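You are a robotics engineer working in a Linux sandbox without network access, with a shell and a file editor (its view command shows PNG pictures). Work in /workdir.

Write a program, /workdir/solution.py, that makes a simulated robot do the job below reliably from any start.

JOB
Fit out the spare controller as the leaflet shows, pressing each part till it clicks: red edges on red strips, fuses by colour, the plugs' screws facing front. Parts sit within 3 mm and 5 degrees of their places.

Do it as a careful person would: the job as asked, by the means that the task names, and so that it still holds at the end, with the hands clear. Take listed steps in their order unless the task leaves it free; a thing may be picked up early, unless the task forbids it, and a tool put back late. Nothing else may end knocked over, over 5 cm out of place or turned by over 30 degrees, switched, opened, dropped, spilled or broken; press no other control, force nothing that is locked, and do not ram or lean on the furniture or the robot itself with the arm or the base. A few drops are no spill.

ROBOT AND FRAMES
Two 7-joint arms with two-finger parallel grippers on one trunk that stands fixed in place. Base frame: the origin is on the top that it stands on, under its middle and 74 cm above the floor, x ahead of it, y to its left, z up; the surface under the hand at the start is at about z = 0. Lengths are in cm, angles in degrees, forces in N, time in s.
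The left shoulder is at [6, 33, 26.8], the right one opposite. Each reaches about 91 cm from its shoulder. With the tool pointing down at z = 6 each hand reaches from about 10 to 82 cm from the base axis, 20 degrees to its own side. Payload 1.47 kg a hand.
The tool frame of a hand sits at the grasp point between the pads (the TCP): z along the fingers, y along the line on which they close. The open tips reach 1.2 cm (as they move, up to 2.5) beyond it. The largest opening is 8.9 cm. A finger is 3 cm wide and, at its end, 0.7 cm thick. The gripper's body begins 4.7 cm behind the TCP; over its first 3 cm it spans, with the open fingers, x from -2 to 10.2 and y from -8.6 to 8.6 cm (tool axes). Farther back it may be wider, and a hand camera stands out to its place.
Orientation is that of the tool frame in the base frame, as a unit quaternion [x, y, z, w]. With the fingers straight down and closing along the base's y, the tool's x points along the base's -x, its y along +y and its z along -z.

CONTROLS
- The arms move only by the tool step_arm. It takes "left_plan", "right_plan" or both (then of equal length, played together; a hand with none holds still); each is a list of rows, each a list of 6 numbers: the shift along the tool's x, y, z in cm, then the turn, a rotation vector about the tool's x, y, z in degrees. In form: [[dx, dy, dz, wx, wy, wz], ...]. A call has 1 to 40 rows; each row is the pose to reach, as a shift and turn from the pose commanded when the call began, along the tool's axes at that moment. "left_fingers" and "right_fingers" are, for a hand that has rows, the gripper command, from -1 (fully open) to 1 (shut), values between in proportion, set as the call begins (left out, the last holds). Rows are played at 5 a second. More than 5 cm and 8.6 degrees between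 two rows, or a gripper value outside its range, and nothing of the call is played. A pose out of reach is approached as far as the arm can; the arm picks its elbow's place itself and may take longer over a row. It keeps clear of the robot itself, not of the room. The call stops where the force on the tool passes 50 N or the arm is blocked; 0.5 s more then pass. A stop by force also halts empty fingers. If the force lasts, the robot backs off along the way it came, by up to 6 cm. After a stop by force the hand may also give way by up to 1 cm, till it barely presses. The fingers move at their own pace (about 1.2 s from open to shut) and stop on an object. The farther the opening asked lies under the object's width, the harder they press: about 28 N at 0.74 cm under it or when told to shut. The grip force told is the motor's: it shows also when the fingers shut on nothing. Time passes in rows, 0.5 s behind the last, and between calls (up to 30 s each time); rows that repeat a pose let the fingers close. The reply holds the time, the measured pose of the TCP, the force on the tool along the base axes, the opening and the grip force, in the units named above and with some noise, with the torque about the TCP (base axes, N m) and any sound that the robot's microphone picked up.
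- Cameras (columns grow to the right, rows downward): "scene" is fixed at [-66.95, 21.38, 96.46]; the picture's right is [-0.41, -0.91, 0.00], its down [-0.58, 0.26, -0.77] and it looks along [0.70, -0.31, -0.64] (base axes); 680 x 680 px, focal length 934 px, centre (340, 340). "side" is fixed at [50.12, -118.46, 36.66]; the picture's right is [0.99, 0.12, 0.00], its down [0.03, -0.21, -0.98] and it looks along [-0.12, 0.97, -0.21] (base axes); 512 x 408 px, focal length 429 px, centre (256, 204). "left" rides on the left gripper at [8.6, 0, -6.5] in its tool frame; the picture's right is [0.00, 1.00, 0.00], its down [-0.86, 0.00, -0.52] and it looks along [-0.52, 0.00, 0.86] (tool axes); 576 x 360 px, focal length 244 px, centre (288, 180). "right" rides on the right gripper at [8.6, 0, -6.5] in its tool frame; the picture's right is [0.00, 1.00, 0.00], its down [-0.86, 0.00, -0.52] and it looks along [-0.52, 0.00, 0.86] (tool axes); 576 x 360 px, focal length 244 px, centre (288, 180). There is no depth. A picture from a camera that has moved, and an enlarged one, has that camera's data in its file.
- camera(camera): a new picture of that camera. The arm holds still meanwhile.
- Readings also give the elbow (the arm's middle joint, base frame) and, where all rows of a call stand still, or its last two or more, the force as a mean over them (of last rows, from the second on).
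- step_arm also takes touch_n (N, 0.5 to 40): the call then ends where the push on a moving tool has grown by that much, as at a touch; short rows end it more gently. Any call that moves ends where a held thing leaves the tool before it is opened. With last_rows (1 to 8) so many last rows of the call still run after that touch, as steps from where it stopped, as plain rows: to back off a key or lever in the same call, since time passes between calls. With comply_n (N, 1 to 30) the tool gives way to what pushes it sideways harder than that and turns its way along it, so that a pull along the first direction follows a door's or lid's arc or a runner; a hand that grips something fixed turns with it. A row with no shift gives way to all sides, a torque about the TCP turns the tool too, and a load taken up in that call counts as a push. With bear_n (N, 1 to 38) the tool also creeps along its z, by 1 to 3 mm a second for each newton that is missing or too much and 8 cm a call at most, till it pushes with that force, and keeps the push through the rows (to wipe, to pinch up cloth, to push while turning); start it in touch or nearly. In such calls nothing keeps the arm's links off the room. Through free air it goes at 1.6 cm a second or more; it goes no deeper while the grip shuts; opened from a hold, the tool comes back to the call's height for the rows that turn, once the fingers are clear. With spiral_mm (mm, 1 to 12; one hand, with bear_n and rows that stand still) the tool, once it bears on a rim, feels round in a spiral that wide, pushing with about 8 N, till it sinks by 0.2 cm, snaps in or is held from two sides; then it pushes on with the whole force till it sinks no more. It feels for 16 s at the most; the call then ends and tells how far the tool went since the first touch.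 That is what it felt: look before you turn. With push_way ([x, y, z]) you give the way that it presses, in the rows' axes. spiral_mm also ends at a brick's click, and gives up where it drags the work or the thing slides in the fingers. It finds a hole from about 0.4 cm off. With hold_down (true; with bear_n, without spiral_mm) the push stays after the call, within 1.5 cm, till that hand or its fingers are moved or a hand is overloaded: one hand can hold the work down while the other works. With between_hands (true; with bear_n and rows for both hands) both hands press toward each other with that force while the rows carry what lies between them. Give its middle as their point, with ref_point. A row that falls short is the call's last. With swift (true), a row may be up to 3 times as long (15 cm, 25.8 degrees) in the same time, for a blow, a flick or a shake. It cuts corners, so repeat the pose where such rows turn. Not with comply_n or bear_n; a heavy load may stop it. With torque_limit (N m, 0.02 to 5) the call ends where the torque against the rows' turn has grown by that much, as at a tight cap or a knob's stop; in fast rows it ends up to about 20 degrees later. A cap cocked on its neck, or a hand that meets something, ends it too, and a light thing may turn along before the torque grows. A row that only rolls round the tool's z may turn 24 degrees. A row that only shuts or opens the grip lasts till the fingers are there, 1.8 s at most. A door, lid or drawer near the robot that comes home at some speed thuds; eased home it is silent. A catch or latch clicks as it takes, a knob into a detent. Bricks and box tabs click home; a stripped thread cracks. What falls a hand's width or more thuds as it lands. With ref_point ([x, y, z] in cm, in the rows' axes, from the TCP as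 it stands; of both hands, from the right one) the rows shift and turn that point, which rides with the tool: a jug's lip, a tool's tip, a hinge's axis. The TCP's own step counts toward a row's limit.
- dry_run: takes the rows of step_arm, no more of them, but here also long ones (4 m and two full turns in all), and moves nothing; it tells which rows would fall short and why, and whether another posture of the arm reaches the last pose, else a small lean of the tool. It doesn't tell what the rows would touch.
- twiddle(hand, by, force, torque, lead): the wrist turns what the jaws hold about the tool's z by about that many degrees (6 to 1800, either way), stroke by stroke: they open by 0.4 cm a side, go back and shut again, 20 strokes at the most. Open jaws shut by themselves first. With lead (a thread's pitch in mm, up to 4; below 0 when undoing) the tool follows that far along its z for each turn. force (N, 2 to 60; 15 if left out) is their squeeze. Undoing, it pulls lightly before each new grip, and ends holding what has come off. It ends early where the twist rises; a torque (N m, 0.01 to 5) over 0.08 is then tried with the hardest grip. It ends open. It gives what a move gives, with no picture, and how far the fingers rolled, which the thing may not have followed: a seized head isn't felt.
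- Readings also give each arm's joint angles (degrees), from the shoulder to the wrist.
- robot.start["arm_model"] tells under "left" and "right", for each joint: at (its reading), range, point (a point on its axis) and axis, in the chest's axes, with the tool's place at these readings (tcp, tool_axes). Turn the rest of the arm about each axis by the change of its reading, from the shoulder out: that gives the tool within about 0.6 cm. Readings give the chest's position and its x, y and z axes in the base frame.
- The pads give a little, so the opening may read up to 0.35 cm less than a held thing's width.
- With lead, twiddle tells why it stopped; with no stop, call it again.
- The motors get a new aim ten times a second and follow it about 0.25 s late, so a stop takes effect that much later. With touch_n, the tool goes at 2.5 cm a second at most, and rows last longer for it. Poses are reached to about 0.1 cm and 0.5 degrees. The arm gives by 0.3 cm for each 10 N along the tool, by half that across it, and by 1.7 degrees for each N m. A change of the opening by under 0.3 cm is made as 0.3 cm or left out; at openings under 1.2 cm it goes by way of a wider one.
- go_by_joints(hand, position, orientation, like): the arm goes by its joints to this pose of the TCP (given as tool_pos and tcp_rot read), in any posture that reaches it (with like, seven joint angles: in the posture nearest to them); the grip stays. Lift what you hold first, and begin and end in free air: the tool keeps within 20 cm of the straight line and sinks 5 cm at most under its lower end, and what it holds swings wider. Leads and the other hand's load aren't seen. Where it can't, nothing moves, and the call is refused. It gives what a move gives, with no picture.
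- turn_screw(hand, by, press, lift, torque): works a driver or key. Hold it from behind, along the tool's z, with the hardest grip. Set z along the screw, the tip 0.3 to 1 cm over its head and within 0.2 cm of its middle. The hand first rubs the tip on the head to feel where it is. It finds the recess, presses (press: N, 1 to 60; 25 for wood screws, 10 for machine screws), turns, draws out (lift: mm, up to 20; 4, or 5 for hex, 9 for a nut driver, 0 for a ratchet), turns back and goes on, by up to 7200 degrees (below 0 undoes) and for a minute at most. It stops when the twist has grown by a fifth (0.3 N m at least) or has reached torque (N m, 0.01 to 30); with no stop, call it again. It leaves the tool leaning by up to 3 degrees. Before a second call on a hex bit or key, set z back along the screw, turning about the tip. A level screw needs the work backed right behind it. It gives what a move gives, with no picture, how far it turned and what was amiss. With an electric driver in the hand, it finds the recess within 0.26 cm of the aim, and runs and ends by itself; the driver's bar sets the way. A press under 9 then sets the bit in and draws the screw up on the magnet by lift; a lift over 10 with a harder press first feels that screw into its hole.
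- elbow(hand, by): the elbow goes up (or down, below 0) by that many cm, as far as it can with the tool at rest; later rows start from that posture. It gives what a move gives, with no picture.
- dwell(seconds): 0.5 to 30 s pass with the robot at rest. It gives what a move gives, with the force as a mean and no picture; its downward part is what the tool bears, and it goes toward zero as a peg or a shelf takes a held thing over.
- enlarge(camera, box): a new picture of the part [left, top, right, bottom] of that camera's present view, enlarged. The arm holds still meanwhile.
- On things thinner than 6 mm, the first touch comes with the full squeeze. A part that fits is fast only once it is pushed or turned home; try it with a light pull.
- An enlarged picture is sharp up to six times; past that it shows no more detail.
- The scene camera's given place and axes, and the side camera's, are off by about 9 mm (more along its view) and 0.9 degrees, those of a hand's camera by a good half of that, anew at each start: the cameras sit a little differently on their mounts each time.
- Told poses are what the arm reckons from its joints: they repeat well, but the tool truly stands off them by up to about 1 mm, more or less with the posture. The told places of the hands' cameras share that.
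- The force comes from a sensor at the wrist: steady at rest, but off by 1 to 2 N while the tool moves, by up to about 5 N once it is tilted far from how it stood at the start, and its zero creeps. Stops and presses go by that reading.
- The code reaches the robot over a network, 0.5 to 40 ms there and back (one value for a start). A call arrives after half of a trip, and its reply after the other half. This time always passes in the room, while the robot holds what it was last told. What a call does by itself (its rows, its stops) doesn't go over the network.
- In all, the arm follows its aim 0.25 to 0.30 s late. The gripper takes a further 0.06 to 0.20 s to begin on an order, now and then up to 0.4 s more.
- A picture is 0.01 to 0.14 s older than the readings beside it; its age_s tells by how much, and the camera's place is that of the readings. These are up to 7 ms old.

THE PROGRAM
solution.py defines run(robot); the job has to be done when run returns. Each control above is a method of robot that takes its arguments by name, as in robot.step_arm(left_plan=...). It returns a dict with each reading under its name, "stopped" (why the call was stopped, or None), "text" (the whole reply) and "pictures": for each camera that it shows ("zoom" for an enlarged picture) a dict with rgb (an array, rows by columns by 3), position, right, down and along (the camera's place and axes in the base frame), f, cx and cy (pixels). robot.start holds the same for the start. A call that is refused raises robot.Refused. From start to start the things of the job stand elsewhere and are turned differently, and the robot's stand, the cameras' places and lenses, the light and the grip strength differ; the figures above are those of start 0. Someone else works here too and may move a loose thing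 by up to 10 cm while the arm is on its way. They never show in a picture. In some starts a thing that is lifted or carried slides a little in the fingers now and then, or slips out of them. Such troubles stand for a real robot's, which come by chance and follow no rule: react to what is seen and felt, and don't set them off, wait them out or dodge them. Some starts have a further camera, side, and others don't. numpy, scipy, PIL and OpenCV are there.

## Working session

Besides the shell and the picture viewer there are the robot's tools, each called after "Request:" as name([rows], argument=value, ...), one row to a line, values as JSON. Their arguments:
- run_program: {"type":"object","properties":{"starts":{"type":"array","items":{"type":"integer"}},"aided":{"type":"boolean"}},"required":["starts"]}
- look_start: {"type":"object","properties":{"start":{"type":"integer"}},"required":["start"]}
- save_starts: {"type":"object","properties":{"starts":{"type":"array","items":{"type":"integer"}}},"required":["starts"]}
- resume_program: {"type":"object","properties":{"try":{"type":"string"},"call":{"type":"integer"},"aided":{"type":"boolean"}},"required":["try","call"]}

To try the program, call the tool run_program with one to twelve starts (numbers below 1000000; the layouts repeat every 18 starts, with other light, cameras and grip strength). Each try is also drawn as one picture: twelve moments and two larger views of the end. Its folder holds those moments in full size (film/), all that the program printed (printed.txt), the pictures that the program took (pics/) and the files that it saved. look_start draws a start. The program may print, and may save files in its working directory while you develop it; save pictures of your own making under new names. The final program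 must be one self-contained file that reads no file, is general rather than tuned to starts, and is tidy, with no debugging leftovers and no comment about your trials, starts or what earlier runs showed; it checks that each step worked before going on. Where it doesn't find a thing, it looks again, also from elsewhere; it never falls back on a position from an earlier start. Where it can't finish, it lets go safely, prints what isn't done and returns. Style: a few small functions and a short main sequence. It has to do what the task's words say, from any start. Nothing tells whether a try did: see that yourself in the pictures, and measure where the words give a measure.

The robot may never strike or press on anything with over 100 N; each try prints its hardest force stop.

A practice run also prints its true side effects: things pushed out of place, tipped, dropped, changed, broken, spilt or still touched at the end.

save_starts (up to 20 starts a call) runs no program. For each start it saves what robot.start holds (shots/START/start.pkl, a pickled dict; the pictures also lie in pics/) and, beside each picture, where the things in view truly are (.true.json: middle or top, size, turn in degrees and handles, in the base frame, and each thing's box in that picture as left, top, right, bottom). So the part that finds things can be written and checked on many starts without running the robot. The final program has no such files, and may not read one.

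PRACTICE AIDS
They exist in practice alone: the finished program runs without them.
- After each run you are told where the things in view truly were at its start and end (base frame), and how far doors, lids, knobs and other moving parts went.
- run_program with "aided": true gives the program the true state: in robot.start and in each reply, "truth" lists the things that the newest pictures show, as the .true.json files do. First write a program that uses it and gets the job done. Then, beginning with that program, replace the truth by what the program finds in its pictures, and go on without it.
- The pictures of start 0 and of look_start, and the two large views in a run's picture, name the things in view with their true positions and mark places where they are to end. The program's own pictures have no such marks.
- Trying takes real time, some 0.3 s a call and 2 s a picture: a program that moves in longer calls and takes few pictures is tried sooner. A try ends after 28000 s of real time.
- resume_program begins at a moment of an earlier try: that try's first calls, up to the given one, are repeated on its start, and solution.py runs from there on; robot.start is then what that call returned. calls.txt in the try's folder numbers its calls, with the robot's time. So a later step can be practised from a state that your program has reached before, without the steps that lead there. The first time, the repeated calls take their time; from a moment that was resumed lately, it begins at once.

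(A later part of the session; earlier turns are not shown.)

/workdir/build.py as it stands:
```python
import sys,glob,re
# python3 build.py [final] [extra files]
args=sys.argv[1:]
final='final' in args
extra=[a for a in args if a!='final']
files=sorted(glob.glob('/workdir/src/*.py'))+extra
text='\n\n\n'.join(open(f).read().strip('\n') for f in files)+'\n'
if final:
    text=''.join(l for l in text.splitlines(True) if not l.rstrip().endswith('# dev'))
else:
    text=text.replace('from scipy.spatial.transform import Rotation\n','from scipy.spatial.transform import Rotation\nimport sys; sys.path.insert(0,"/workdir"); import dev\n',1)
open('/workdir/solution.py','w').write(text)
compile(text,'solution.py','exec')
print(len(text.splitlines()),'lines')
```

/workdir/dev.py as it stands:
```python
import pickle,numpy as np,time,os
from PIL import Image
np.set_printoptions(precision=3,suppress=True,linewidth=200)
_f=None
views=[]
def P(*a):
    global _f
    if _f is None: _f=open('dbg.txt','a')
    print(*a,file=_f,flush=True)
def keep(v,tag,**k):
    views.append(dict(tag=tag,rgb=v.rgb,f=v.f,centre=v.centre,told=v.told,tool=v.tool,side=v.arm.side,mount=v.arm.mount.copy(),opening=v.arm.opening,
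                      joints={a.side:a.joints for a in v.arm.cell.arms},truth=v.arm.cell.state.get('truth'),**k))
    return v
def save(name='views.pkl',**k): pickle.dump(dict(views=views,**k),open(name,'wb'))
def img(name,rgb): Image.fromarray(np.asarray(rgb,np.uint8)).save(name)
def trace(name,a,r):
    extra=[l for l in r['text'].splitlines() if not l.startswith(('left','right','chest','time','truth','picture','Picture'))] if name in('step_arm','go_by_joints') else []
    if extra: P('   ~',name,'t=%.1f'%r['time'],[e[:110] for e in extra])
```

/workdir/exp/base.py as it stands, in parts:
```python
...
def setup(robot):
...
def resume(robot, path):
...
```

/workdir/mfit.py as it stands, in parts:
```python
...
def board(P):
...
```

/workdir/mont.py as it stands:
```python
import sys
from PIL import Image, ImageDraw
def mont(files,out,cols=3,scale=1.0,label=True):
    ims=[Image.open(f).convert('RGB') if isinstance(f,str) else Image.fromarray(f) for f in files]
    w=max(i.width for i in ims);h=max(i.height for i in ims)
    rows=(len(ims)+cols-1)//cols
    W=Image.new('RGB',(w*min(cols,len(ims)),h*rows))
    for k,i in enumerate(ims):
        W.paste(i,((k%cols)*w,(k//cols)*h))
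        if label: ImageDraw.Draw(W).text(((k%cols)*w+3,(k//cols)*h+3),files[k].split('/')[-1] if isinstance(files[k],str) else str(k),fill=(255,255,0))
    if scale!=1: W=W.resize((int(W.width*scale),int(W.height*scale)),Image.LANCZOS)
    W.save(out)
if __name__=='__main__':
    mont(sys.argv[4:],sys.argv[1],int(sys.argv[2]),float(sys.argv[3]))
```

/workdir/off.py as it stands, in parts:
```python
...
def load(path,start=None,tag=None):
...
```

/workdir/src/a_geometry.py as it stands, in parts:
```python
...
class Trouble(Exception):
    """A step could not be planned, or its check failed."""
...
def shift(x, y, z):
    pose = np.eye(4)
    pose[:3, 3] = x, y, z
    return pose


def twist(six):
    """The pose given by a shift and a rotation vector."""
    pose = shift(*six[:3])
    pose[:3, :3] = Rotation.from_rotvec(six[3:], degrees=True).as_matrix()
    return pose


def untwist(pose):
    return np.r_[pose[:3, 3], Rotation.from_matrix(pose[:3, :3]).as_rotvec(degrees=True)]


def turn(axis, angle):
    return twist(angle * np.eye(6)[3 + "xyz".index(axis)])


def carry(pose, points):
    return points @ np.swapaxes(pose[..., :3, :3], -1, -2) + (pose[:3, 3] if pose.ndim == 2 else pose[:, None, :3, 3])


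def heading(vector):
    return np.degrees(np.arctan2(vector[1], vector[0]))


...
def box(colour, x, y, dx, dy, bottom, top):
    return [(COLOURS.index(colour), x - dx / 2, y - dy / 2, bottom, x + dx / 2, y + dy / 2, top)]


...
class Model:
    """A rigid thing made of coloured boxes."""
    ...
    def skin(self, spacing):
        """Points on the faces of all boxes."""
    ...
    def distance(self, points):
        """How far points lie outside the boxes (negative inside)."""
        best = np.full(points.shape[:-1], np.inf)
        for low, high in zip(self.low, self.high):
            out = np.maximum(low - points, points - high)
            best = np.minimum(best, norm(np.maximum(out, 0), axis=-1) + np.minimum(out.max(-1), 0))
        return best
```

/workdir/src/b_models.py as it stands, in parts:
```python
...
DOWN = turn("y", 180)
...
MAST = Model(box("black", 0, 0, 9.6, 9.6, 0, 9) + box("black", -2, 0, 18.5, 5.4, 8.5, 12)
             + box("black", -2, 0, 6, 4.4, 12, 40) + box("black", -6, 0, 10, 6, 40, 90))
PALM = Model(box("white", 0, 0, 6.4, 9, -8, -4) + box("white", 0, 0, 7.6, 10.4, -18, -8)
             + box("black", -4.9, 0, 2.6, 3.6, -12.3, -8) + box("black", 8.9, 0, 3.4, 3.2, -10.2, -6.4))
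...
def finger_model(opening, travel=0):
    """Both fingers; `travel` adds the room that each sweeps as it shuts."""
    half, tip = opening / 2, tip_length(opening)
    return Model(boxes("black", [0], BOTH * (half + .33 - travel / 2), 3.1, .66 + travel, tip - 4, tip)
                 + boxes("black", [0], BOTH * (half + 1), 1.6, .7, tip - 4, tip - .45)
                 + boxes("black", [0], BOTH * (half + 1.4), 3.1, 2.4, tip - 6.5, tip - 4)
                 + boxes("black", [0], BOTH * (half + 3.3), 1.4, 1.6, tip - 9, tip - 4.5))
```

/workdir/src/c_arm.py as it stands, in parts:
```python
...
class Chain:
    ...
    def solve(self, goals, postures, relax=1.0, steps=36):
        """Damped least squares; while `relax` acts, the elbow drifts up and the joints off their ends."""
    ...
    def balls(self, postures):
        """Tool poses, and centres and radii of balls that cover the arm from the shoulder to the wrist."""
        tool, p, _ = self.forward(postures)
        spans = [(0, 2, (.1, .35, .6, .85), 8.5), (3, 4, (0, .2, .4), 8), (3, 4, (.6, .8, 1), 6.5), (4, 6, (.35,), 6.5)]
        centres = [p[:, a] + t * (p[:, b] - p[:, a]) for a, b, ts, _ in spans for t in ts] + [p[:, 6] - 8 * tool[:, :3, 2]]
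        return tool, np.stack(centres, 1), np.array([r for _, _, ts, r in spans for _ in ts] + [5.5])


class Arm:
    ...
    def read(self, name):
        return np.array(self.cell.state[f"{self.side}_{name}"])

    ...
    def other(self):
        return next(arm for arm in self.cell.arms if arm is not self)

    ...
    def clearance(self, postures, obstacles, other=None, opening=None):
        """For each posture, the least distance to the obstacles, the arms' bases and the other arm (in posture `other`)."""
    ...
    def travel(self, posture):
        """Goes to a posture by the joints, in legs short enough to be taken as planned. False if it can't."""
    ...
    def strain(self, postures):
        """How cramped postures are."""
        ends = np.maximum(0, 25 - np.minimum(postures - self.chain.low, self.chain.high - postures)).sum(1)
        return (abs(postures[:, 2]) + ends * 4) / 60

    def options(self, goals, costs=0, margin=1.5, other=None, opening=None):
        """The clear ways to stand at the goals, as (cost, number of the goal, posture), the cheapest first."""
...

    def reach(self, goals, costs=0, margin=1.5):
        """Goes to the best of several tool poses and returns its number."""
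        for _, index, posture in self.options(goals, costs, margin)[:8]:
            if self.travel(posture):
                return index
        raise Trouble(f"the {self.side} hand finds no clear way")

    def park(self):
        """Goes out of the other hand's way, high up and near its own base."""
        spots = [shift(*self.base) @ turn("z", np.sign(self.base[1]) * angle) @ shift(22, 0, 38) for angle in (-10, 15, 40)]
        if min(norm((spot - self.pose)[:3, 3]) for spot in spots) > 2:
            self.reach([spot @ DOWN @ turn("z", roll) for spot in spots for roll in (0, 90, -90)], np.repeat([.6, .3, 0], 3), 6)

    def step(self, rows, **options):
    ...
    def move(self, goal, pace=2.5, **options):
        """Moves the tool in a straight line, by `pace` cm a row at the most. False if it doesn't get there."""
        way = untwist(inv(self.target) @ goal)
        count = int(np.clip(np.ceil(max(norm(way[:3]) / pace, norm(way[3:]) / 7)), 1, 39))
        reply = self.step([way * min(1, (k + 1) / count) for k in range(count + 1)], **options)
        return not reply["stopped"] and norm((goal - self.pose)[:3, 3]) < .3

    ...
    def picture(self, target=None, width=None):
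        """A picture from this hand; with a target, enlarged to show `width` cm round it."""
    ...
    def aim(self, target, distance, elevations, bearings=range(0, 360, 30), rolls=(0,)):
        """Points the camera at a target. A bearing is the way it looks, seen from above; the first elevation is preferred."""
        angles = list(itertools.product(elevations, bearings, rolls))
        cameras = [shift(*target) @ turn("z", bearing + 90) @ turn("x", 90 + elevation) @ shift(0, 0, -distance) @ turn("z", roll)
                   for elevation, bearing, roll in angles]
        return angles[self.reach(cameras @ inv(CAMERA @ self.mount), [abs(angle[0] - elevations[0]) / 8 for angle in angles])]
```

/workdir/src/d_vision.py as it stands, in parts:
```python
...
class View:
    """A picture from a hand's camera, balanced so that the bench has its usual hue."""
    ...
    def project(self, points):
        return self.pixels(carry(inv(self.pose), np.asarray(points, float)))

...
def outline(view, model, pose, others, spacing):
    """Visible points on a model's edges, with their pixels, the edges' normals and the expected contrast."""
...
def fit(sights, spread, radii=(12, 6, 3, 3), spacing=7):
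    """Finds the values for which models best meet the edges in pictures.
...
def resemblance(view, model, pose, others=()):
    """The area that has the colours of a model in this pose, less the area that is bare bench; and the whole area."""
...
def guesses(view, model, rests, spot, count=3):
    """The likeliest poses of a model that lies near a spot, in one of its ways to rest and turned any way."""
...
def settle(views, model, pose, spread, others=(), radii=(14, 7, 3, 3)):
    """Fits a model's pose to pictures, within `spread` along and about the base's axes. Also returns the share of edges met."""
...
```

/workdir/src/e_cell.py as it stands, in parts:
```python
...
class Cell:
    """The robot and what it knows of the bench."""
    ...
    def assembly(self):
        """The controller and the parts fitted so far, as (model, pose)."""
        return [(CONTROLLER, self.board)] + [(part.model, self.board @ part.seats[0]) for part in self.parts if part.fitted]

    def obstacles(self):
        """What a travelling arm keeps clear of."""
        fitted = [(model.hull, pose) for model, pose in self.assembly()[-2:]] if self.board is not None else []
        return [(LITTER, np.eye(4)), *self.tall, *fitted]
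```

```bash
cd /workdir; 
python3 - <<'E'
s=open('/workdir/src/c_arm.py').read()
s=s.replace('''    def reach(self, goals''','''    def can_advance(self, posture, goal):
        """Whether the tool can go on from a posture to a goal close by."""
        q, solved = self.chain.solve(goal, [posture], relax=0, steps=8)
        return solved[0] and self.clearance(q, self.cell.tall, False, 5)[0] > .4

    def reach(self, goals''')
open('/workdir/src/c_arm.py','w').write(s)
E
cat > src/g_handling.py <<'E'
# ---------------------------------------------------------------- picking, passing and fitting

LIFT = 7            # how far above a grip the hand arrives and leaves


def tilt(tool):
    return np.degrees(np.arccos(np.clip(-tool[2, 2], -1, 1)))


def track(holder, views, at_controller=False):
    """Measures where the held part sits in the fingers: as the first picture shows it, or against the controller."""
    cell, model, pose = holder.cell, holder.part.model, holder.pose @ holder.held
    pivot = holder.pose.copy()
    pivot[:3, 3] = carry(pose, model.middle)
    hands = [(finger_model(arm.opening), arm.pose) for arm in cell.arms]

    def about(values):
        return pivot @ twist(values) @ inv(pivot)

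    def sights(values):
        slide, *errors = values.reshape(-1, 6)
        listed = []
        for view, error in zip(views, errors):
            eye = inv(view.pose) @ about(error)
            part, fingers = (model, eye @ about(slide) @ pose), [(m, eye @ about(slide * [0, 1, 0, 0, 0, 0]) @ p) for m, p in hands]
            board, *fitted = [(m, eye @ p) for m, p in cell.assembly()]
            listed.append((view, *part, fingers + [board, *fitted] * at_controller))
            listed += [(view, *board, [part, *fingers, *fitted])] * at_controller
        return listed

    looseness = [[.12] * 3 + [.15] * 3 if at_controller or k else [.01] * 6 for k in range(len(views))]
    values, shares = fit(sights, np.r_[[.3, .15, .15, 1.5, 4, 1.5], np.ravel(looseness)], (30, 18, 10, 5, 3, 3))
    dev.P('track', values.reshape(-1, 6).round(2).tolist(), shares)  # dev
    dev.overlay(sights(values), outline, 'track')  # dev
    if shares[0] < .3:
        raise Trouble(f"the {holder.part.name} isn't where it should be in the fingers")
    holder.held = inv(holder.pose) @ about(values[:6]) @ pose


def fitting_ways(arm, part, held):
    """The ways for a hand to stand over the part's seat, as (cost, the tool's pose once the part is in, posture)."""
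    goals = [arm.cell.board @ seat @ inv(held) for seat in part.seats]
    ways = arm.options([shift(0, 0, 5.2) @ goal for goal in goals], margin=.8, other=False, opening=3)
    return [(cost, goals[k], q) for cost, k, q in ways[:6] if arm.can_advance(q, goals[k])]


def hands_gap(giver, giver_width, taker, taker_width):
    """The room between the fingers of two hands in these poses; 0 if the grippers' bodies come close."""
    one, two = [(PALM, finger_model(round(width + 1.2, 1), .6)) for width in (giver_width, taker_width)]
    gaps = [[a.distance(carry(inv(giver) @ taker, b.skin(1.5 if b is PALM else .4))).min() for a in one] for b in two]
    return gaps[1][1] * (min(gaps[0] + gaps[1][:1]) > .8)


def taking_grips(giver, part, held, width):
    """The grips by which the other hand can take a part over and fit it, as (cost, grip)."""
    grips = [grip for grip in part.top if hands_gap(inv(held), width, grip.tool @ shift(0, 0, -.25), grip.width) > .35]
    ways = [(grip, fitting_ways(giver.other, part, inv(grip.tool))) for grip in grips]
    return sorted(((grip.cost + way[0][0], grip) for grip, way in ways if way), key=lambda pair: pair[0])


def finger_room(cell, tool, width, spare, clutter):
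    """Whether the fingers, `spare` wider than the part, have room on the bench."""
    points = carry(tool, np.vstack([finger_model(round(width + spare, 2), spare / 2 - .2).skin(.35), PALM.skin(1.5)]))
    low = points[points[:, 2] < 7]
    near = min(model.distance(carry(inv(pose), low)).min() for model, pose in cell.assembly())
    return low[:, 2].min() > -.12 and near > .12 and not clutter(low)


def picking_ways(arm, part, pose, clutter):
    """The ways to pick a part up so that it can be fitted, as (cost, grip, spare opening, posture), the best first."""
    ways = []
    for grip in part.top + part.low:
        tool = pose @ grip.tool
        spare = next((s for s in (1.4, .7) if tilt(tool) < 33 and finger_room(arm.cell, tool, grip.width, s, clutter)), None)
        if spare is None:
            continue
        postures = [(cost, q) for cost, _, q in arm.options([shift(0, 0, LIFT) @ tool], margin=.8, other=False, opening=grip.width + spare)
                    if arm.can_advance(q, tool)]
        onward = postures and (fitting_ways(arm, part, inv(grip.tool)) if grip in part.top else taking_grips(arm, part, inv(grip.tool), grip.width))
        if onward:
            ways.append((grip.cost + postures[0][0] + onward[0][0] + (1.4 - spare) * 2, grip, spare, postures[0][1]))
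    return sorted(ways, key=lambda way: way[0])


def grasp(arm, part, pose, grip):
    """From above the grip, goes down, shuts the fingers on the part and lifts it."""
    tool = pose @ grip.tool
    lowest = carry(tool, finger_model(grip.width).corners)[:, 2].min()
    arm.move(tool @ shift(0, 0, -3))
    if lowest < .12:
        arm.move(tool @ shift(0, 0, .35), pace=.3, touch_n=2)
        dev.P('table at', carry(arm.pose, finger_model(arm.opening).corners)[:, 2].min())  # dev
        arm.move(shift(0, 0, .07) @ arm.target)
    else:
        arm.move(tool, pace=.5, touch_n=4)
    if norm((tool - arm.pose)[:3, 3]) > .35:
        raise Trouble(f"the fingers met something beside the {part.name}")
    arm.fingers(0)
    dev.P('grasp', arm.opening, grip.width, arm.read('finger_force'), arm.read('wrist_force'))  # dev
    if abs(arm.opening - grip.width + .1) > .3:
        raise Trouble(f"the fingers missed the {part.name}")
    arm.part, arm.held = part, inv(arm.pose) @ tool @ inv(grip.tool)
    arm.move(shift(0, 0, LIFT) @ arm.target, pace=1.2)


def meetings(giver, grip):
    """Postures in which the hands can pass the held part, as (cost, giver's posture, taker's posture), the best first."""
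    cell, taker, rng = giver.cell, giver.other, np.random.default_rng(0)
    poses = np.tile(np.eye(4), (6000, 1, 1))
    poses[:, :3, :3] = Rotation.from_quat(rng.normal(size=(6000, 4))).as_matrix()
    poses[:, :3, 3] = rng.uniform((18, -22, 10), (42, 22, 16), (6000, 3))
    costs = np.maximum(0, 16 - norm(poses[:, :2, 3] - cell.board[:2, 3], axis=1)) / 8 + poses[:, 2, 3] / 10
    tools = poses @ inv(giver.held), poses @ grip.tool @ shift(0, 0, -3.5)
    for arm, tool in zip((giver, taker), tools):
        easy = tool[:, :3, 3] - arm.base - [0, 0, 45]
        costs += 3 * (1 - (tool[:, :3, 2] * easy).sum(1) / norm(easy, axis=1))
    found = []
    for chosen in np.argsort(costs)[:160].reshape(4, -1):
        for cost, k, q in giver.options(tools[0][chosen], costs[chosen], 2, other=False):
            if len(found) < 4 and all(chosen[k] != way[3] for way in found):
                found += [(cost + extra, q, p, chosen[k]) for extra, _, p in taker.options([tools[1][chosen[k]]], other=q, opening=grip.width + 1.2)[:1]
                          if taker.can_advance(p, poses[chosen[k]] @ grip.tool)]
        if found:
            break
    return sorted(found, key=lambda way: way[0])


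def hand_over(giver):
    """Passes the held part to the other hand, which takes it by its top."""
    taker, part, width = giver.other, giver.part, giver.opening
    for _, grip in taking_grips(giver, part, giver.held, width):
        taker.fingers(grip.width + 1.2)
        if any(giver.travel(q) and taker.travel(p) for _, q, p, _ in meetings(giver, grip)):
            break
    else:
        raise Trouble(f"the hands find no way to pass the {part.name}")
    middle = carry(giver.pose @ giver.held, part.model.middle)
    track(giver, [arm.picture(middle, 2.5 + norm(part.model.size)) for arm in (taker, giver)])
    shallower = [grip.tool @ shift(0, 0, -back) for back in (0, .1, .2, .3, .4)]
    tool = next((tool for tool in shallower if hands_gap(inv(giver.held), width, tool, grip.width) > .18), None)
    if tool is None:
        raise Trouble(f"too little of the {part.name} stands out of the fingers")
    pose = giver.pose @ giver.held
    taker.move(pose @ tool @ shift(0, 0, -1.6))
    taker.move(pose @ tool, pace=.4, touch_n=3)
    if norm((pose @ tool - taker.pose)[:3, 3]) > .25:
        raise Trouble("the hands met")
    held = inv(taker.pose) @ pose
    taker.fingers(0)
    dev.P('take', taker.opening, grip.width, taker.read('wrist_force'), giver.read('wrist_force'), untwist(inv(grip.tool) @ tool))  # dev
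    if abs(taker.opening - grip.width + .1) > .3:
        raise Trouble(f"the other hand missed the {part.name}")
    taker.part, taker.held, giver.part = part, held, None
    giver.fingers(width + 1.2)
    giver.move(giver.target @ shift(0, 0, -6), pace=1.5)
    giver.park()
E
cat >> dev.py <<'E'
_n=0
def overlay(sights,outline,tag):
    global _n
    ims={}
    for v,m,T,o in sights:
        im=ims.setdefault(id(v),v.rgb.copy())
        for q in outline(v,m,T,o,4)[1]: im[int(round(q[1])),int(round(q[0]))]=(255,0,255)
    _n+=1
    for k,im in enumerate(ims.values()): img('o%03d_%s_%d.png'%(_n,tag,k),im)
    P('   [o%03d]'%_n)
E
cat > exp/tools.py <<'E'
def inspect(arm, part, spot):
    model = part.model
    arm.other.park()
    arm.fingers(8.9)
    arm.aim(spot, 20, (80, 70))
    v1 = dev.keep(arm.picture(spot, 2.2 * norm(model.size)), 'part')
    fits = [settle([v1], model, g, [.3, .3, .1, 2, 2, 8]) for g in guesses(v1, model, part.rests, spot)]
    for p, sh in fits:
        dev.P('guess', untwist(p), sh, resemblance(v1, model, p))
    return max(fits, key=lambda f: f[1] * resemblance(v1, model, f[0])[0])[0]


def say(arm, tag):
    s = arm.cell.state
    z = untwist(inv(arm.cell.board @ arm.part.seats[0]) @ arm.pose @ arm.held) if arm.part else ''
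    dev.P(tag, 't=%.1f' % s['time'], 'part', z, 'F', arm.read('wrist_force'), 'open', arm.opening)


def fetch(arm, part, spot):
    pose = inspect(arm, part, np.array(spot))
    t = dev.time.time()
    ways = picking_ways(arm, part, pose, lambda p: False)
    dev.P('ways', [(round(c, 2), untwist(g.tool).round(1).tolist(), s) for c, g, s, q in ways], dev.time.time() - t)
    _, grip, spare, q = ways[0]
    arm.fingers(grip.width + spare)
    assert arm.travel(q)
    grasp(arm, part, pose, grip)
    if grip not in part.top:
        hand_over(arm)
        arm = arm.other
    return arm


def align(arm, observer=True):
    part, cell = arm.part, arm.cell
    _, goal, q = fitting_ways(arm, part, arm.held)[0]
    seat = goal @ arm.held
    assert arm.travel(q)
    hover = shift(0, 0, part.depth + .45) @ seat
    arm.move(hover @ inv(arm.held))
    spot = carry(hover, part.model.middle * [1, 1, 0])
    width = 3 + norm(part.model.size)
    eyes = [arm]
    if observer:
        side = heading(arm.pose[:3, 0])
        dev.P(arm.other.aim(spot, 28, (35, 42), side + np.array([0, 30, -30, 50, -50]), rolls=(0, 90, 180, 270)))
        eyes.append(arm.other)
    for k in range(2):
        views = [dev.keep(a.picture(spot, width), 'align', held=arm.held, part=part.name, holder=arm.side, board=cell.board) for a in eyes]
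        h = arm.held
        track(arm, views[:1], True)
        arm.held = h
        track(arm, views, True)
        arm.move(hover @ inv(arm.held))
    return seat, hover
E
cat > exp/e4.py <<'E'
def experiment(robot):
    cell = resume(robot, '010_start0')
    L, R = cell.arms
    part = cell.parts[0]
    arm = fetch(R, part, (27.2, -33.1, .7))
    seat, hover = align(arm)
    for dx, dy in ((.25, 0), (.15, 0), (.1, 0), (.06, 0), (0, .25), (0, .15), (0, .1), (0, 0)):
        arm.move(hover @ shift(dx, dy, 0) @ inv(arm.held))
        arm.move(seat @ shift(dx, dy, 0) @ inv(arm.held), pace=.12, touch_n=3)
        say(arm, 'touch %s %s' % (dx, dy))
        arm.step([[0] * 6] * 5, bear_n=4)
        say(arm, '   bear')
        arm.move(hover @ shift(dx, dy, 0) @ inv(arm.held))
    arm.move(seat @ inv(arm.held), pace=.12, touch_n=3)
    for f in (10, 20, 30, 38):
        r = arm.step([[0] * 6] * 6, bear_n=f)
        say(arm, 'bear %d' % f)
        if 'snap' in r['text']:
            dev.P({k: v for k, v in r.items() if not k.startswith(('left', 'right', 'text'))})
            break
    arm.part = None
    arm.fingers(2.4)
    arm.move(shift(0, 0, 5) @ arm.target)
E
python3 build.py exp/base.py exp/tools.py exp/e4.py
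```

```text
1087 lines
```

Request:
resume_program(try="010_start0", call=36)

```text
start 0: the program crashed; ended at 57 s after 3 calls; force stops 0; side effects: none; picture: runs/015_start0/film.png
truly, at the start (base frame, cm): stepper driver middle [27.2, -33.1, 0.7], turned 84.0 degrees; stepper driver middle [43.8, -23.6, 0.7], turned 151.0 degrees; stepper driver middle [22.8, -1.5, 0.7], turned 107.0 degrees; stepper driver middle [20.5, -27.1, 0.7], turned -97.0 degrees; stepper driver middle [20.3, 20.1, 0.7], turned 130.0 degrees; processor board middle [37.1, -7.0, 0.7], turned 48.0 degrees; relay middle [10.3, 2.7, 0.9], turned 160.0 degrees; red fuse middle [53.1, -37.1, 1.4], turned -74.0 degrees; yellow fuse middle [52.0, -33.2, 1.4], turned -74.0 degrees; small terminal plug middle [44.6, -29.8, 0.7], turned 1.0 degrees; medium terminal plug middle [43.1, -13.9, 1.1], turned -44.0 degrees; large terminal plug middle [47.9, -26.6, 1.1], turned -54.0 degrees; fan bridge middle [72.6, -30.2, 2.2], turned -107.0 degrees; fan middle [41.0, -37.4, 0.8], turned -138.0 degrees; controller leaflet middle [56.4, -1.9, 13.3], turned -54.0 degrees; fuse holder middle [52.5, -35.1, 0.6], turned -74.0 degrees
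truly, at the end (base frame, cm): stepper driver middle [27.2, -33.1, 0.7], turned 84.0 degrees; stepper driver middle [43.8, -23.6, 0.7], turned 151.0 degrees; stepper driver middle [22.8, -1.5, 0.7], turned 107.0 degrees; stepper driver middle [20.5, -27.1, 0.7], turned -97.0 degrees; stepper driver middle [20.3, 20.1, 0.7], turned 130.0 degrees; processor board middle [37.1, -7.0, 0.7], turned 48.0 degrees; relay middle [10.3, 2.7, 0.9], turned 160.0 degrees; red fuse middle [53.1, -37.1, 1.4], turned -74.0 degrees; yellow fuse middle [52.0, -33.2, 1.4], turned -74.0 degrees; small terminal plug middle [44.6, -29.8, 0.7], turned 1.0 degrees; medium terminal plug middle [43.1, -13.9, 1.1], turned -44.0 degrees; large terminal plug middle [47.9, -26.6, 1.1], turned -54.0 degrees; fan bridge middle [72.6, -30.2, 2.2], turned -107.0 degrees; fan middle [41.0, -37.4, 0.8], turned -138.0 degrees; fuse holder middle [52.5, -35.1, 0.6], turned -74.0 degrees; controller leaflet middle [56.4, -1.9, 13.3], turned -54.0 degrees
Traceback (most recent call last):
  File "solution.py", line 1003, in run
    experiment(robot)
    ~~~~~~~~~~^^^^^^^
  File "solution.py", line 1069, in experiment
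    arm = fetch(R, part, (27.2, -33.1, .7))
  File "solution.py", line 1031, in fetch
    _, grip, spare, q = ways[0]
                        ~~~~^^^
IndexError: list index out of range
```

```bash
cd /workdir; d=$(ls -d runs/* | tail -1); echo $d; cat $d/dbg.txt $d/printed.txt; python3 mont.py v/a.png 3 1 $d/o0*.png
```

```text
runs/015_start0
guess [ 27.03  -34.073   1.022 -84.907 -76.712 -65.341] 0.8700505 (np.float64(2.0977328825742005), np.float64(3.7907611328125))
guess [ 27.032 -34.07    1.034 -75.353  83.504  57.862] 0.67182523 (np.float64(1.177786305128038), np.float64(3.805163720703125))
guess [  26.979  -34.175    1.226 -105.236    9.47    -8.529] 0.28311932 (np.float64(0.8573550964877009), np.float64(2.7537748046875))
ways [] 0.1014699935913086
Traceback (most recent call last):
  File "solution.py", line 1003, in run
    experiment(robot)
    ~~~~~~~~~~^^^^^^^
  File "solution.py", line 1069, in experiment
    arm = fetch(R, part, (27.2, -33.1, .7))
  File "solution.py", line 1031, in fetch
    _, grip, spare, q = ways[0]
                        ~~~~^^^
IndexError: list index out of rangeTraceback (most recent call last):
  File "/workdir/mont.py", line 14, in <module>
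    mont(sys.argv[4:],sys.argv[1],int(sys.argv[2]),float(sys.argv[3]))
    ~~~~^^^^^^^^^^^^^^^^^^^^^^^^^^^^^^^^^^^^^^^^^^^^^^^^^^^^^^^^^^^^^^
  File "/workdir/mont.py", line 4, in mont
    ims=[Image.open(f).convert('RGB') if isinstance(f,str) else Image.fromarray(f) for f in files]
         ~~~~~~~~~~^^^
    fp = builtins.open(filename, "rb")
FileNotFoundError: [Errno 2] No such file or directory: 'runs/015_start0/o0*.png'
```

```bash
cd /workdir; cat >> off.py <<'E'
def world(path='010_start0'):
    d=pickle.load(open(f'/workdir/runs/{path}/setup.pkl','rb'))
    st=dict(d['start']);cell=Cell(types.SimpleNamespace(start=st))
    cell.board=d['board'];cell.tall+=[(Model(m),p) for m,p in d['walls'][1:]]
    return cell
E
sed -i 's/cell.walls = \[(Model(m), p) for m, p in d\[.walls.\]\]/cell.tall += [(Model(m), p) for m, p in d["walls"][1:]]/' exp/base.py; grep -n walls exp/base.py
cat > t.py <<'E'
from off import *
cell=world();L,R=cell.arms
part=cell.parts[0];pose=twist([27.03,-34.073,1.022,-84.907,-76.712,-65.341])
for g in part.top+part.low:
    tool=pose@g.tool
    if tilt(tool)<33:
        pts=carry(tool,finger_model(g.width).corners)
        print(untwist(g.tool),tilt(tool),pts[:,2].min(),finger_room(cell,tool,g.width,1.4,lambda p:False))
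        q,i=R.chain.postures([shift(0,0,LIFT)@tool]);print(q[:1],R.clearance(q,cell.obstacles(),False,3.4)[:1] if len(q) else '')
        print([hands_gap(g.tool,g.width,t.tool@shift(0,0,-.25),t.width) for t in part.top])
print([fitting_ways(L,part,inv(t.tool))[:1] for t in part.top])
E
python3 t.py
```

```text
20:    cell.walls.append((Model(box("white", 135, 0, 200, 300, 0, 27)), np.eye(4)))
26:    cell.walls[1:] = leaflet_from_truth(cell)
28:    pickle.dump(dict(board=cell.board, walls=[(np.c_[m.colour, m.low, m.high], p) for m, p in cell.walls], known=cell.known, start={k: v for k, v in robot.start.items() if k != 'pictures'},
41:    cell.tall += [(Model(m), p) for m, p in d["walls"][1:]]
[  1.999   0.     -0.35   -0.    -90.     -0.   ] 14.860089509540193 0.2302940178795958 True
[] 
[np.float64(0.20546290489938124), np.float64(0.0), np.float64(0.5554629048993809), np.float64(0.0)]
[  1.512   0.     -0.944   0.    -75.      0.   ] 0.14183364078133048 0.22272318460481033 True
[] 
[np.float64(0.22757906876072131), np.float64(0.22757906876072131), np.float64(0.571091024358227), np.float64(0.571091024358227)]
[   1.999    0.      -0.35  -127.279   -0.     127.279] 14.860089509540193 0.2302940178795958 True
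[] 
[np.float64(0.20546290489938124), np.float64(0.20546290489938124), np.float64(0.5554629048993809), np.float64(0.5554629048993809)]
[   1.512    0.      -0.944 -109.577   -0.     142.804] 0.14183364078133048 0.22272318460481033 True
[] 
[np.float64(0.22757906876072087), np.float64(0.22757906876072087), np.float64(0.5710910243582266), np.float64(0.5710910243582266)]
[[(np.float64(0.806243632687762), array([[ -0.706,   0.709,  -0.005,  25.969],
       [  0.709,   0.706,  -0.004, -12.67 ],
       [  0.001,  -0.006,  -1.   ,   5.155],
       [  0.   ,   0.   ,   0.   ,   1.   ]]), array([  52.959,   15.184,   13.807,  120.291,   -4.599,   44.941, -155.553]))], [(np.float64(1.0579656049151727), array([[  0.706,  -0.709,  -0.005,  25.969],
       [ -0.709,  -0.706,  -0.004, -12.67 ],
       [ -0.001,   0.006,  -1.   ,   5.155],
       [  0.   ,   0.   ,   0.   ,   1.   ]]), array([ 66.292,  14.758,  -0.038, 120.328,   0.49 ,  44.821,  20.799]))], [(np.float64(0.8129426657404277), array([[ -0.706,   0.709,  -0.005,  25.971],
       [  0.709,   0.706,  -0.004, -12.669],
       [  0.001,  -0.006,  -1.   ,   5.504],
       [  0.   ,   0.   ,   0.   ,   1.   ]]), array([  53.179,   14.798,   13.586,  120.134,   -4.356,   45.452, -155.724]))], [(np.float64(1.0579639793954818), array([[  0.706,  -0.709,  -0.005,  25.971],
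       [ -0.709,  -0.706,  -0.004, -12.669],
       [ -0.001,   0.006,  -1.   ,   5.504],
       [  0.   ,   0.   ,   0.   ,   1.   ]]), array([ 66.287,  14.397,  -0.037, 120.167,   0.485,  45.343,  20.803]))]]
```

```bash
cd /workdir; cat > t.py <<'E'
from off import *
cell=world();L,R=cell.arms
print(R.chain.low,R.chain.high,R.chain.at,R.chain.point,R.chain.axis,sep='\n')
for r in (12,16,20,24,28):
    for z in (3,10):
        for yaw in (0,90,180):
            g=shift(6+r,-33,z)@DOWN@turn('z',yaw)
            q,i=R.chain.postures([g]);print(r,z,yaw,len(q),q[:2].round())
E
python3 t.py
```

```text
[-175. -116. -175.   -3. -175.  -95. -175.]
[175. 118. 175. 181. 175. 178. 175.]
[-75.15 -15.4   47.12 107.3   11.3   83.44 149.6 ]
[[  5.99 -33.    26.8 ]
 [  5.99 -33.    26.8 ]
 [  4.   -25.48  55.05]
 [  8.6  -27.82  56.  ]
 [ 39.47 -44.16  59.64]
 [ 39.47 -44.16  59.64]
 [ 46.02 -48.01  49.94]]
[[ 0.     0.     1.   ]
 [ 0.967  0.256  0.   ]
 [-0.068  0.257  0.964]
 [ 0.477  0.857 -0.195]
 [ 0.857 -0.502 -0.114]
 [ 0.506  0.863  0.   ]
 [ 0.     0.    -1.   ]]
12 3 0 0 []
12 3 90 0 []
12 3 180 0 []
12 10 0 0 []
12 10 90 0 []
12 10 180 0 []
16 3 0 0 []
16 3 90 0 []
16 3 180 0 []
16 10 0 0 []
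16 10 90 0 []
16 10 180 0 []
20 3 0 0 []
20 3 90 0 []
20 3 180 0 []
20 10 0 0 []
20 10 90 0 []
20 10 180 0 []
24 3 0 0 []
24 3 90 0 []
24 3 180 0 []
24 10 0 7 [[  31.  -43.  -38.  170.  -32.   51. -156.]
 [  31.  -43.  -38.  170.  -32.   51. -156.]]
24 10 90 5 [[ -1. -37.   1. 172.   1.  45. -91.]
 [  2. -37.  -3. 172.  -2.  45. -88.]]
24 10 180 7 [[ -3. -37.   4. 172.   4.  45.  -3.]
 [  0. -37.   0. 172.   0.  45.   0.]]
28 3 0 7 [[  36.  -12.  -41.  167.  -20.   23. -166.]
 [  36.  -12.  -41.  167.  -20.   23. -166.]]
28 3 90 5 [[ -1.  -9.   1. 167.   0.  22. -90.]
 [  2.  -9.  -2. 167.  -1.  22. -89.]]
28 3 180 7 [[ -2.  -9.   3. 167.   1.  22.  -1.]
 [  0.  -9.  -0. 167.   0.  22.   0.]]
28 10 0 7 [[  36.  -31.  -40.  163.  -28.   45. -159.]
 [  36.  -31.  -40.  163.  -28.   45. -159.]]
28 10 90 5 [[ -1. -25.   1. 165.   0.  41. -90.]
 [  2. -25.  -2. 165.  -1.  41. -89.]]
28 10 180 7 [[ -3. -25.   3. 165.   2.  41.  -2.]
 [  0. -25.   0. 165.   0.  41.   0.]]
```

```bash
cd /workdir; cat > t.py <<'E'
from off import *
cell=world();L,R=cell.arms
rng=np.random.default_rng(0)
for r in (12,15,18,21):
    for z in (3,10):
        g=shift(6+r,-33,z)@DOWN@turn('z',90)
        seeds=rng.uniform(R.chain.low+10,R.chain.high-10,(600,7))
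        q,ok=R.chain.solve(g,seeds,relax=.3,steps=60);q=q[ok]
        if len(q):
            c=R.clearance(q,[(Model(box('table',0,0,400,400,-10,0)),np.eye(4))],False,3);q=q[c>0]
        out=[]
        for k in np.argsort(R.strain(q)) if len(q) else []:
            if all(abs(q[k]-o)[:6].max()>50 for o in out): out.append(q[k])
        print(r,z,len(q));print(np.array(out[:5]).round())
E
python3 t.py
```

```text
12 3 0
[]
12 10 0
[]
15 3 50
[[ -73.  -15.   59.  166. -148.  -25.   46.]
 [  79.  -20.  -62.  167.  140.  -28.  145.]
 [  96.   24. -116.  169. -133.  -31.   26.]
 [ -97.   24.  116.  169.  134.  -30.  153.]]
15 10 86
[[  60.  -32.  -42.  163.  150.  -46.  135.]
 [ -62.  -33.   43.  164. -149.  -47.   44.]
 [  96.   53. -126.  167. -132.  -61.   18.]
 [-105.   43.  130.  166.  139.  -53.  151.]]
18 3 63
[[ -91.  -15.   78.  160. -146.  -27.   45.]
 [  93.  -18.  -78.  161.  140.  -28.  141.]
 [ -88.   17.  102.  161.  142.  -28.  139.]
 [  88.   17. -102.  161. -142.  -28.   41.]
 [-103.  -69.   84.  169. -100.  -70.   -1.]]
18 10 93
[[ -67.  -28.   51.  158. -149.  -45.   47.]
 [  68.  -28.  -52.  158.  149.  -45.  133.]
 [  96.   44. -120.  161. -133.  -56.   25.]
 [ -97.   42.  121.  161.  134.  -54.  152.]]
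21 3 90
[[ -70.   14.   80.  154.  150.  -27.  128.]
 [  71.   14.  -82.  154. -148.  -28.   50.]
 [-104.  -31.   87.  159. -123.  -38.   22.]
 [ 104.  -29.  -88.  158.  126.  -36.  155.]
 [  75.   67.  -94.  163. -101.  -69.    3.]]
21 10 215
[[  77.  -24.  -62.  152.  149.  -44.  130.]
 [ -81.  -28.   64.  153. -144.  -46.   44.]
 [  88.   45. -112.  156. -129.  -57.   25.]
 [ -91.   39.  113.  155.  134.  -53.  149.]
 [  45.  -68.  -55.  173.  -53.   72.  -51.]]
```

```bash
cd /workdir; cat > truths.py <<'E'
import json,glob,numpy as np
TR={}
for s in range(18):
    th={}
    for f in glob.glob(f'/workdir/shots/{s}/pics/*.true.json'):
        for t in json.load(open(f))['things']: th[(t['name'],tuple(t['centre']))]=t
    TR[s]=list(th.values())
E
python3 - <<'E'
from truths import *
for s,T in TR.items():
    out=[]
    for t in T:
        if t['name'] in('controller leaflet','fuse holder'): continue
        p=np.array(t['centre'][:2]);dl,dr=np.hypot(*(p-[6,33])),np.hypot(*(p-[6,-33]))
        near=min(np.hypot(*(p-u['centre'][:2])) for u in T if u is not t and u['name'] not in('fuse holder',) and not('fuse' in u['name'] and 'fuse' in t['name'] and t['tilt']==0))
        if min(dl,dr)<25 or min(dl,dr)>66 or np.hypot(*p)<14 or near<4.3: out.append('%s%s L%d R%d m%d n%.1f'%(t['name'][:7],t['centre'][:2],dl,dr,np.hypot(*p),near))
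    print(s,len(T),out)
E
```

```text
0 16 ['stepper[27.2, -33.1] L69 R21 m42 n9.0', 'stepper[20.5, -27.1] L61 R15 m33 n9.0', 'stepper[20.3, 20.1] L19 R54 m28 n20.1', 'relay[10.3, 2.7] L30 R35 m10 n13.2', 'fan bri[72.6, -30.2] L91 R66 m78 n20.7']
1 16 ['stepper[17.3, -12.1] L46 R23 m21 n17.8', 'yellow [25.5, -38.9] L74 R20 m46 n9.2', 'medium [27.9, -26.4] L63 R22 m38 n5.4', 'large t[23.2, -29.0] L64 R17 m37 n5.4', 'fan[22.1, -48.5] L83 R22 m53 n10.2']
2 16 ['stepper[25.4, 26.1] L20 R62 m36 n24.9', 'stepper[1.8, -19.0] L52 R14 m19 n20.0', 'stepper[21.7, -21.1] L56 R19 m30 n13.0']
3 16 ['stepper[25.8, -26.0] L62 R21 m36 n13.9', 'fan bri[76.0, -28.4] L93 R70 m81 n20.3']
4 16 ['stepper[22.1, -28.4] L63 R16 m35 n17.4', 'stepper[6.7, -20.4] L53 R12 m21 n17.4', 'yellow [47.2, -26.3] L72 R41 m54 n2.6', 'small t[45.1, -24.8] L69 R39 m51 n2.6']
5 16 ['stepper[24.7, 25.7] L20 R61 m35 n6.5', 'yellow [28.9, -42.2] L78 R24 m51 n11.9', 'small t[17.5, -28.4] L62 R12 m33 n14.1', 'medium [17.2, -14.3] L48 R21 m22 n14.1']
6 16 ['stepper[18.6, -13.4] L48 R23 m22 n12.6', 'stepper[3.9, 15.9] L17 R48 m16 n9.7', 'process[6.0, 6.4] L26 R39 m8 n9.7', 'relay[24.7, 18.3] L23 R54 m30 n20.8', 'yellow [47.2, -30.1] L75 R41 m55 n3.8', 'small t[50.5, -28.2] L75 R44 m57 n3.8']
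7 16 ['stepper[21.7, 25.0] L17 R60 m33 n5.7', 'stepper[8.3, 21.6] L11 R54 m23 n12.7', 'stepper[8.5, 8.9] L24 R41 m12 n12.7', 'stepper[28.3, -22.0] L59 R24 m35 n6.9', 'process[24.9, 29.7] L19 R65 m38 n5.7', 'red fus[19.8, -39.8] L74 R15 m44 n7.8', 'yellow [20.7, -32.1] L66 R14 m38 n12.6', 'medium [21.9, -19.3] L54 R20 m29 n6.9', 'large t[13.4, -18.2] L51 R16 m22 n8.6']
8 16 ['red fus[18.8, -49.4] L83 R20 m52 n25.7', 'fan[14.3, -24.1] L57 R12 m28 n15.1']
9 16 ['stepper[24.0, 27.7] L18 R63 m36 n22.8', 'yellow [23.6, -32.0] L67 R17 m39 n10.6', 'medium [18.8, -16.9] L51 R20 m25 n8.6', 'fan[14.7, -41.2] L74 R11 m43 n12.8']
10 16 ['stepper[24.8, 20.3] L22 R56 m32 n16.7', 'stepper[9.7, -0.4] L33 R32 m9 n25.6', 'yellow [20.9, -27.0] L61 R16 m34 n9.9', 'fan[14.9, -39.2] L72 R10 m41 n13.6']
11 16 ['stepper[42.5, -19.1] L63 R39 m46 n4.2', 'stepper[16.8, -12.5] L46 R23 m20 n11.0', 'process[18.3, 11.9] L24 R46 m21 n20.5', 'yellow [26.9, -34.9] L71 R20 m44 n6.9', 'small t[19.4, -26.3] L60 R14 m32 n7.4', 'medium [28.6, -28.2] L65 R23 m40 n6.9', 'large t[38.3, -18.8] L61 R35 m42 n4.2', 'fan[12.9, -22.8] L56 R12 m26 n7.4']
12 16 ['stepper[16.7, -20.0] L54 R16 m26 n8.7', 'stepper[16.6, -11.3] L45 R24 m20 n8.7']
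13 16 ['stepper[13.4, -14.2] L47 R20 m19 n14.6', 'small t[23.1, -32.3] L67 R17 m39 n5.9', 'medium [20.3, -27.1] L61 R15 m33 n5.9']
14 16 ['stepper[20.2, 18.8] L20 R53 m27 n9.8', 'stepper[9.5, -3.5] L36 R29 m10 n15.0', 'process[15.3, 10.3] L24 R44 m18 n9.8', 'relay[26.5, 28.4] L21 R64 m38 n11.5', 'small t[19.6, -24.3] L58 R16 m31 n15.8', 'fan[29.8, -36.4] L73 R24 m47 n12.9']
15 16 ['stepper[6.3, 8.2] L24 R41 m10 n21.0', 'stepper[25.9, 25.2] L21 R61 m36 n8.0', 'process[28.3, 40.5] L23 R76 m49 n9.9', 'red fus[20.8, -23.6] L58 R17 m31 n3.6', 'yellow [21.2, -27.2] L62 R16 m34 n6.1', 'small t[10.1, -12.5] L45 R20 m16 n14.4', 'fan[15.2, -26.0] L59 R11 m30 n6.1']
16 16 ['yellow [21.0, -40.5] L75 R16 m45 n9.1', 'small t[29.7, -37.8] L74 R24 m48 n9.1', 'medium [18.6, -17.3] L51 R20 m25 n19.0']
17 16 ['process[13.2, -1.9] L35 R31 m13 n11.1', 'yellow [21.5, -37.3] L71 R16 m43 n7.8', 'small t[24.1, -29.9] L65 R18 m38 n7.8']
```

```bash
cd /workdir; cat > t.py <<'E'
from off import *
ims=[]
for s,cam in ((0,'side'),(0,'scene'),(3,'scene'),(5,'side'),(7,'side'),(9,'side')):
    st=pickle.load(open(f'shots/{s}/start.pkl','rb'))
    if cam not in st['pictures']: continue
    cell=Cell(types.SimpleNamespace(start=st));v=View(st['pictures'][cam],cell.arms[0]);k=1.6 if cam=='side' else 1
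    im=cv2.resize(v.rgb,None,fx=k,fy=k,interpolation=cv2.INTER_CUBIC)
    def circ(c,r,col):
        p=v.project(c)*k;d=carry(inv(v.pose),c)[2];cv2.circle(im,tuple(np.int32(p)),int(r*v.f/d*k),col,1)
    for a in cell.arms:
        tool,C,Rr=a.chain.balls(a.joints)
        for c,r in zip(C[0],Rr): circ(c,r,(255,0,255))
        for z in (0,6,12): circ(a.base+[0,0,z],5,(0,255,0))
        circ(a.chain.point[0],9.5,(0,255,0))
        for p in v.project(carry(tool[0],PALM.skin(1.5)))*k: cv2.circle(im,tuple(np.int32(p)),0,(255,0,0),1)
    for p in v.project(MAST.skin(1.5))*k: cv2.circle(im,tuple(np.int32(p)),0,(255,255,0),1)
    ims.append(im)
mont(ims[:4],'v/a.png',2)
E
python3 t.py
```

```text
(no output)
```

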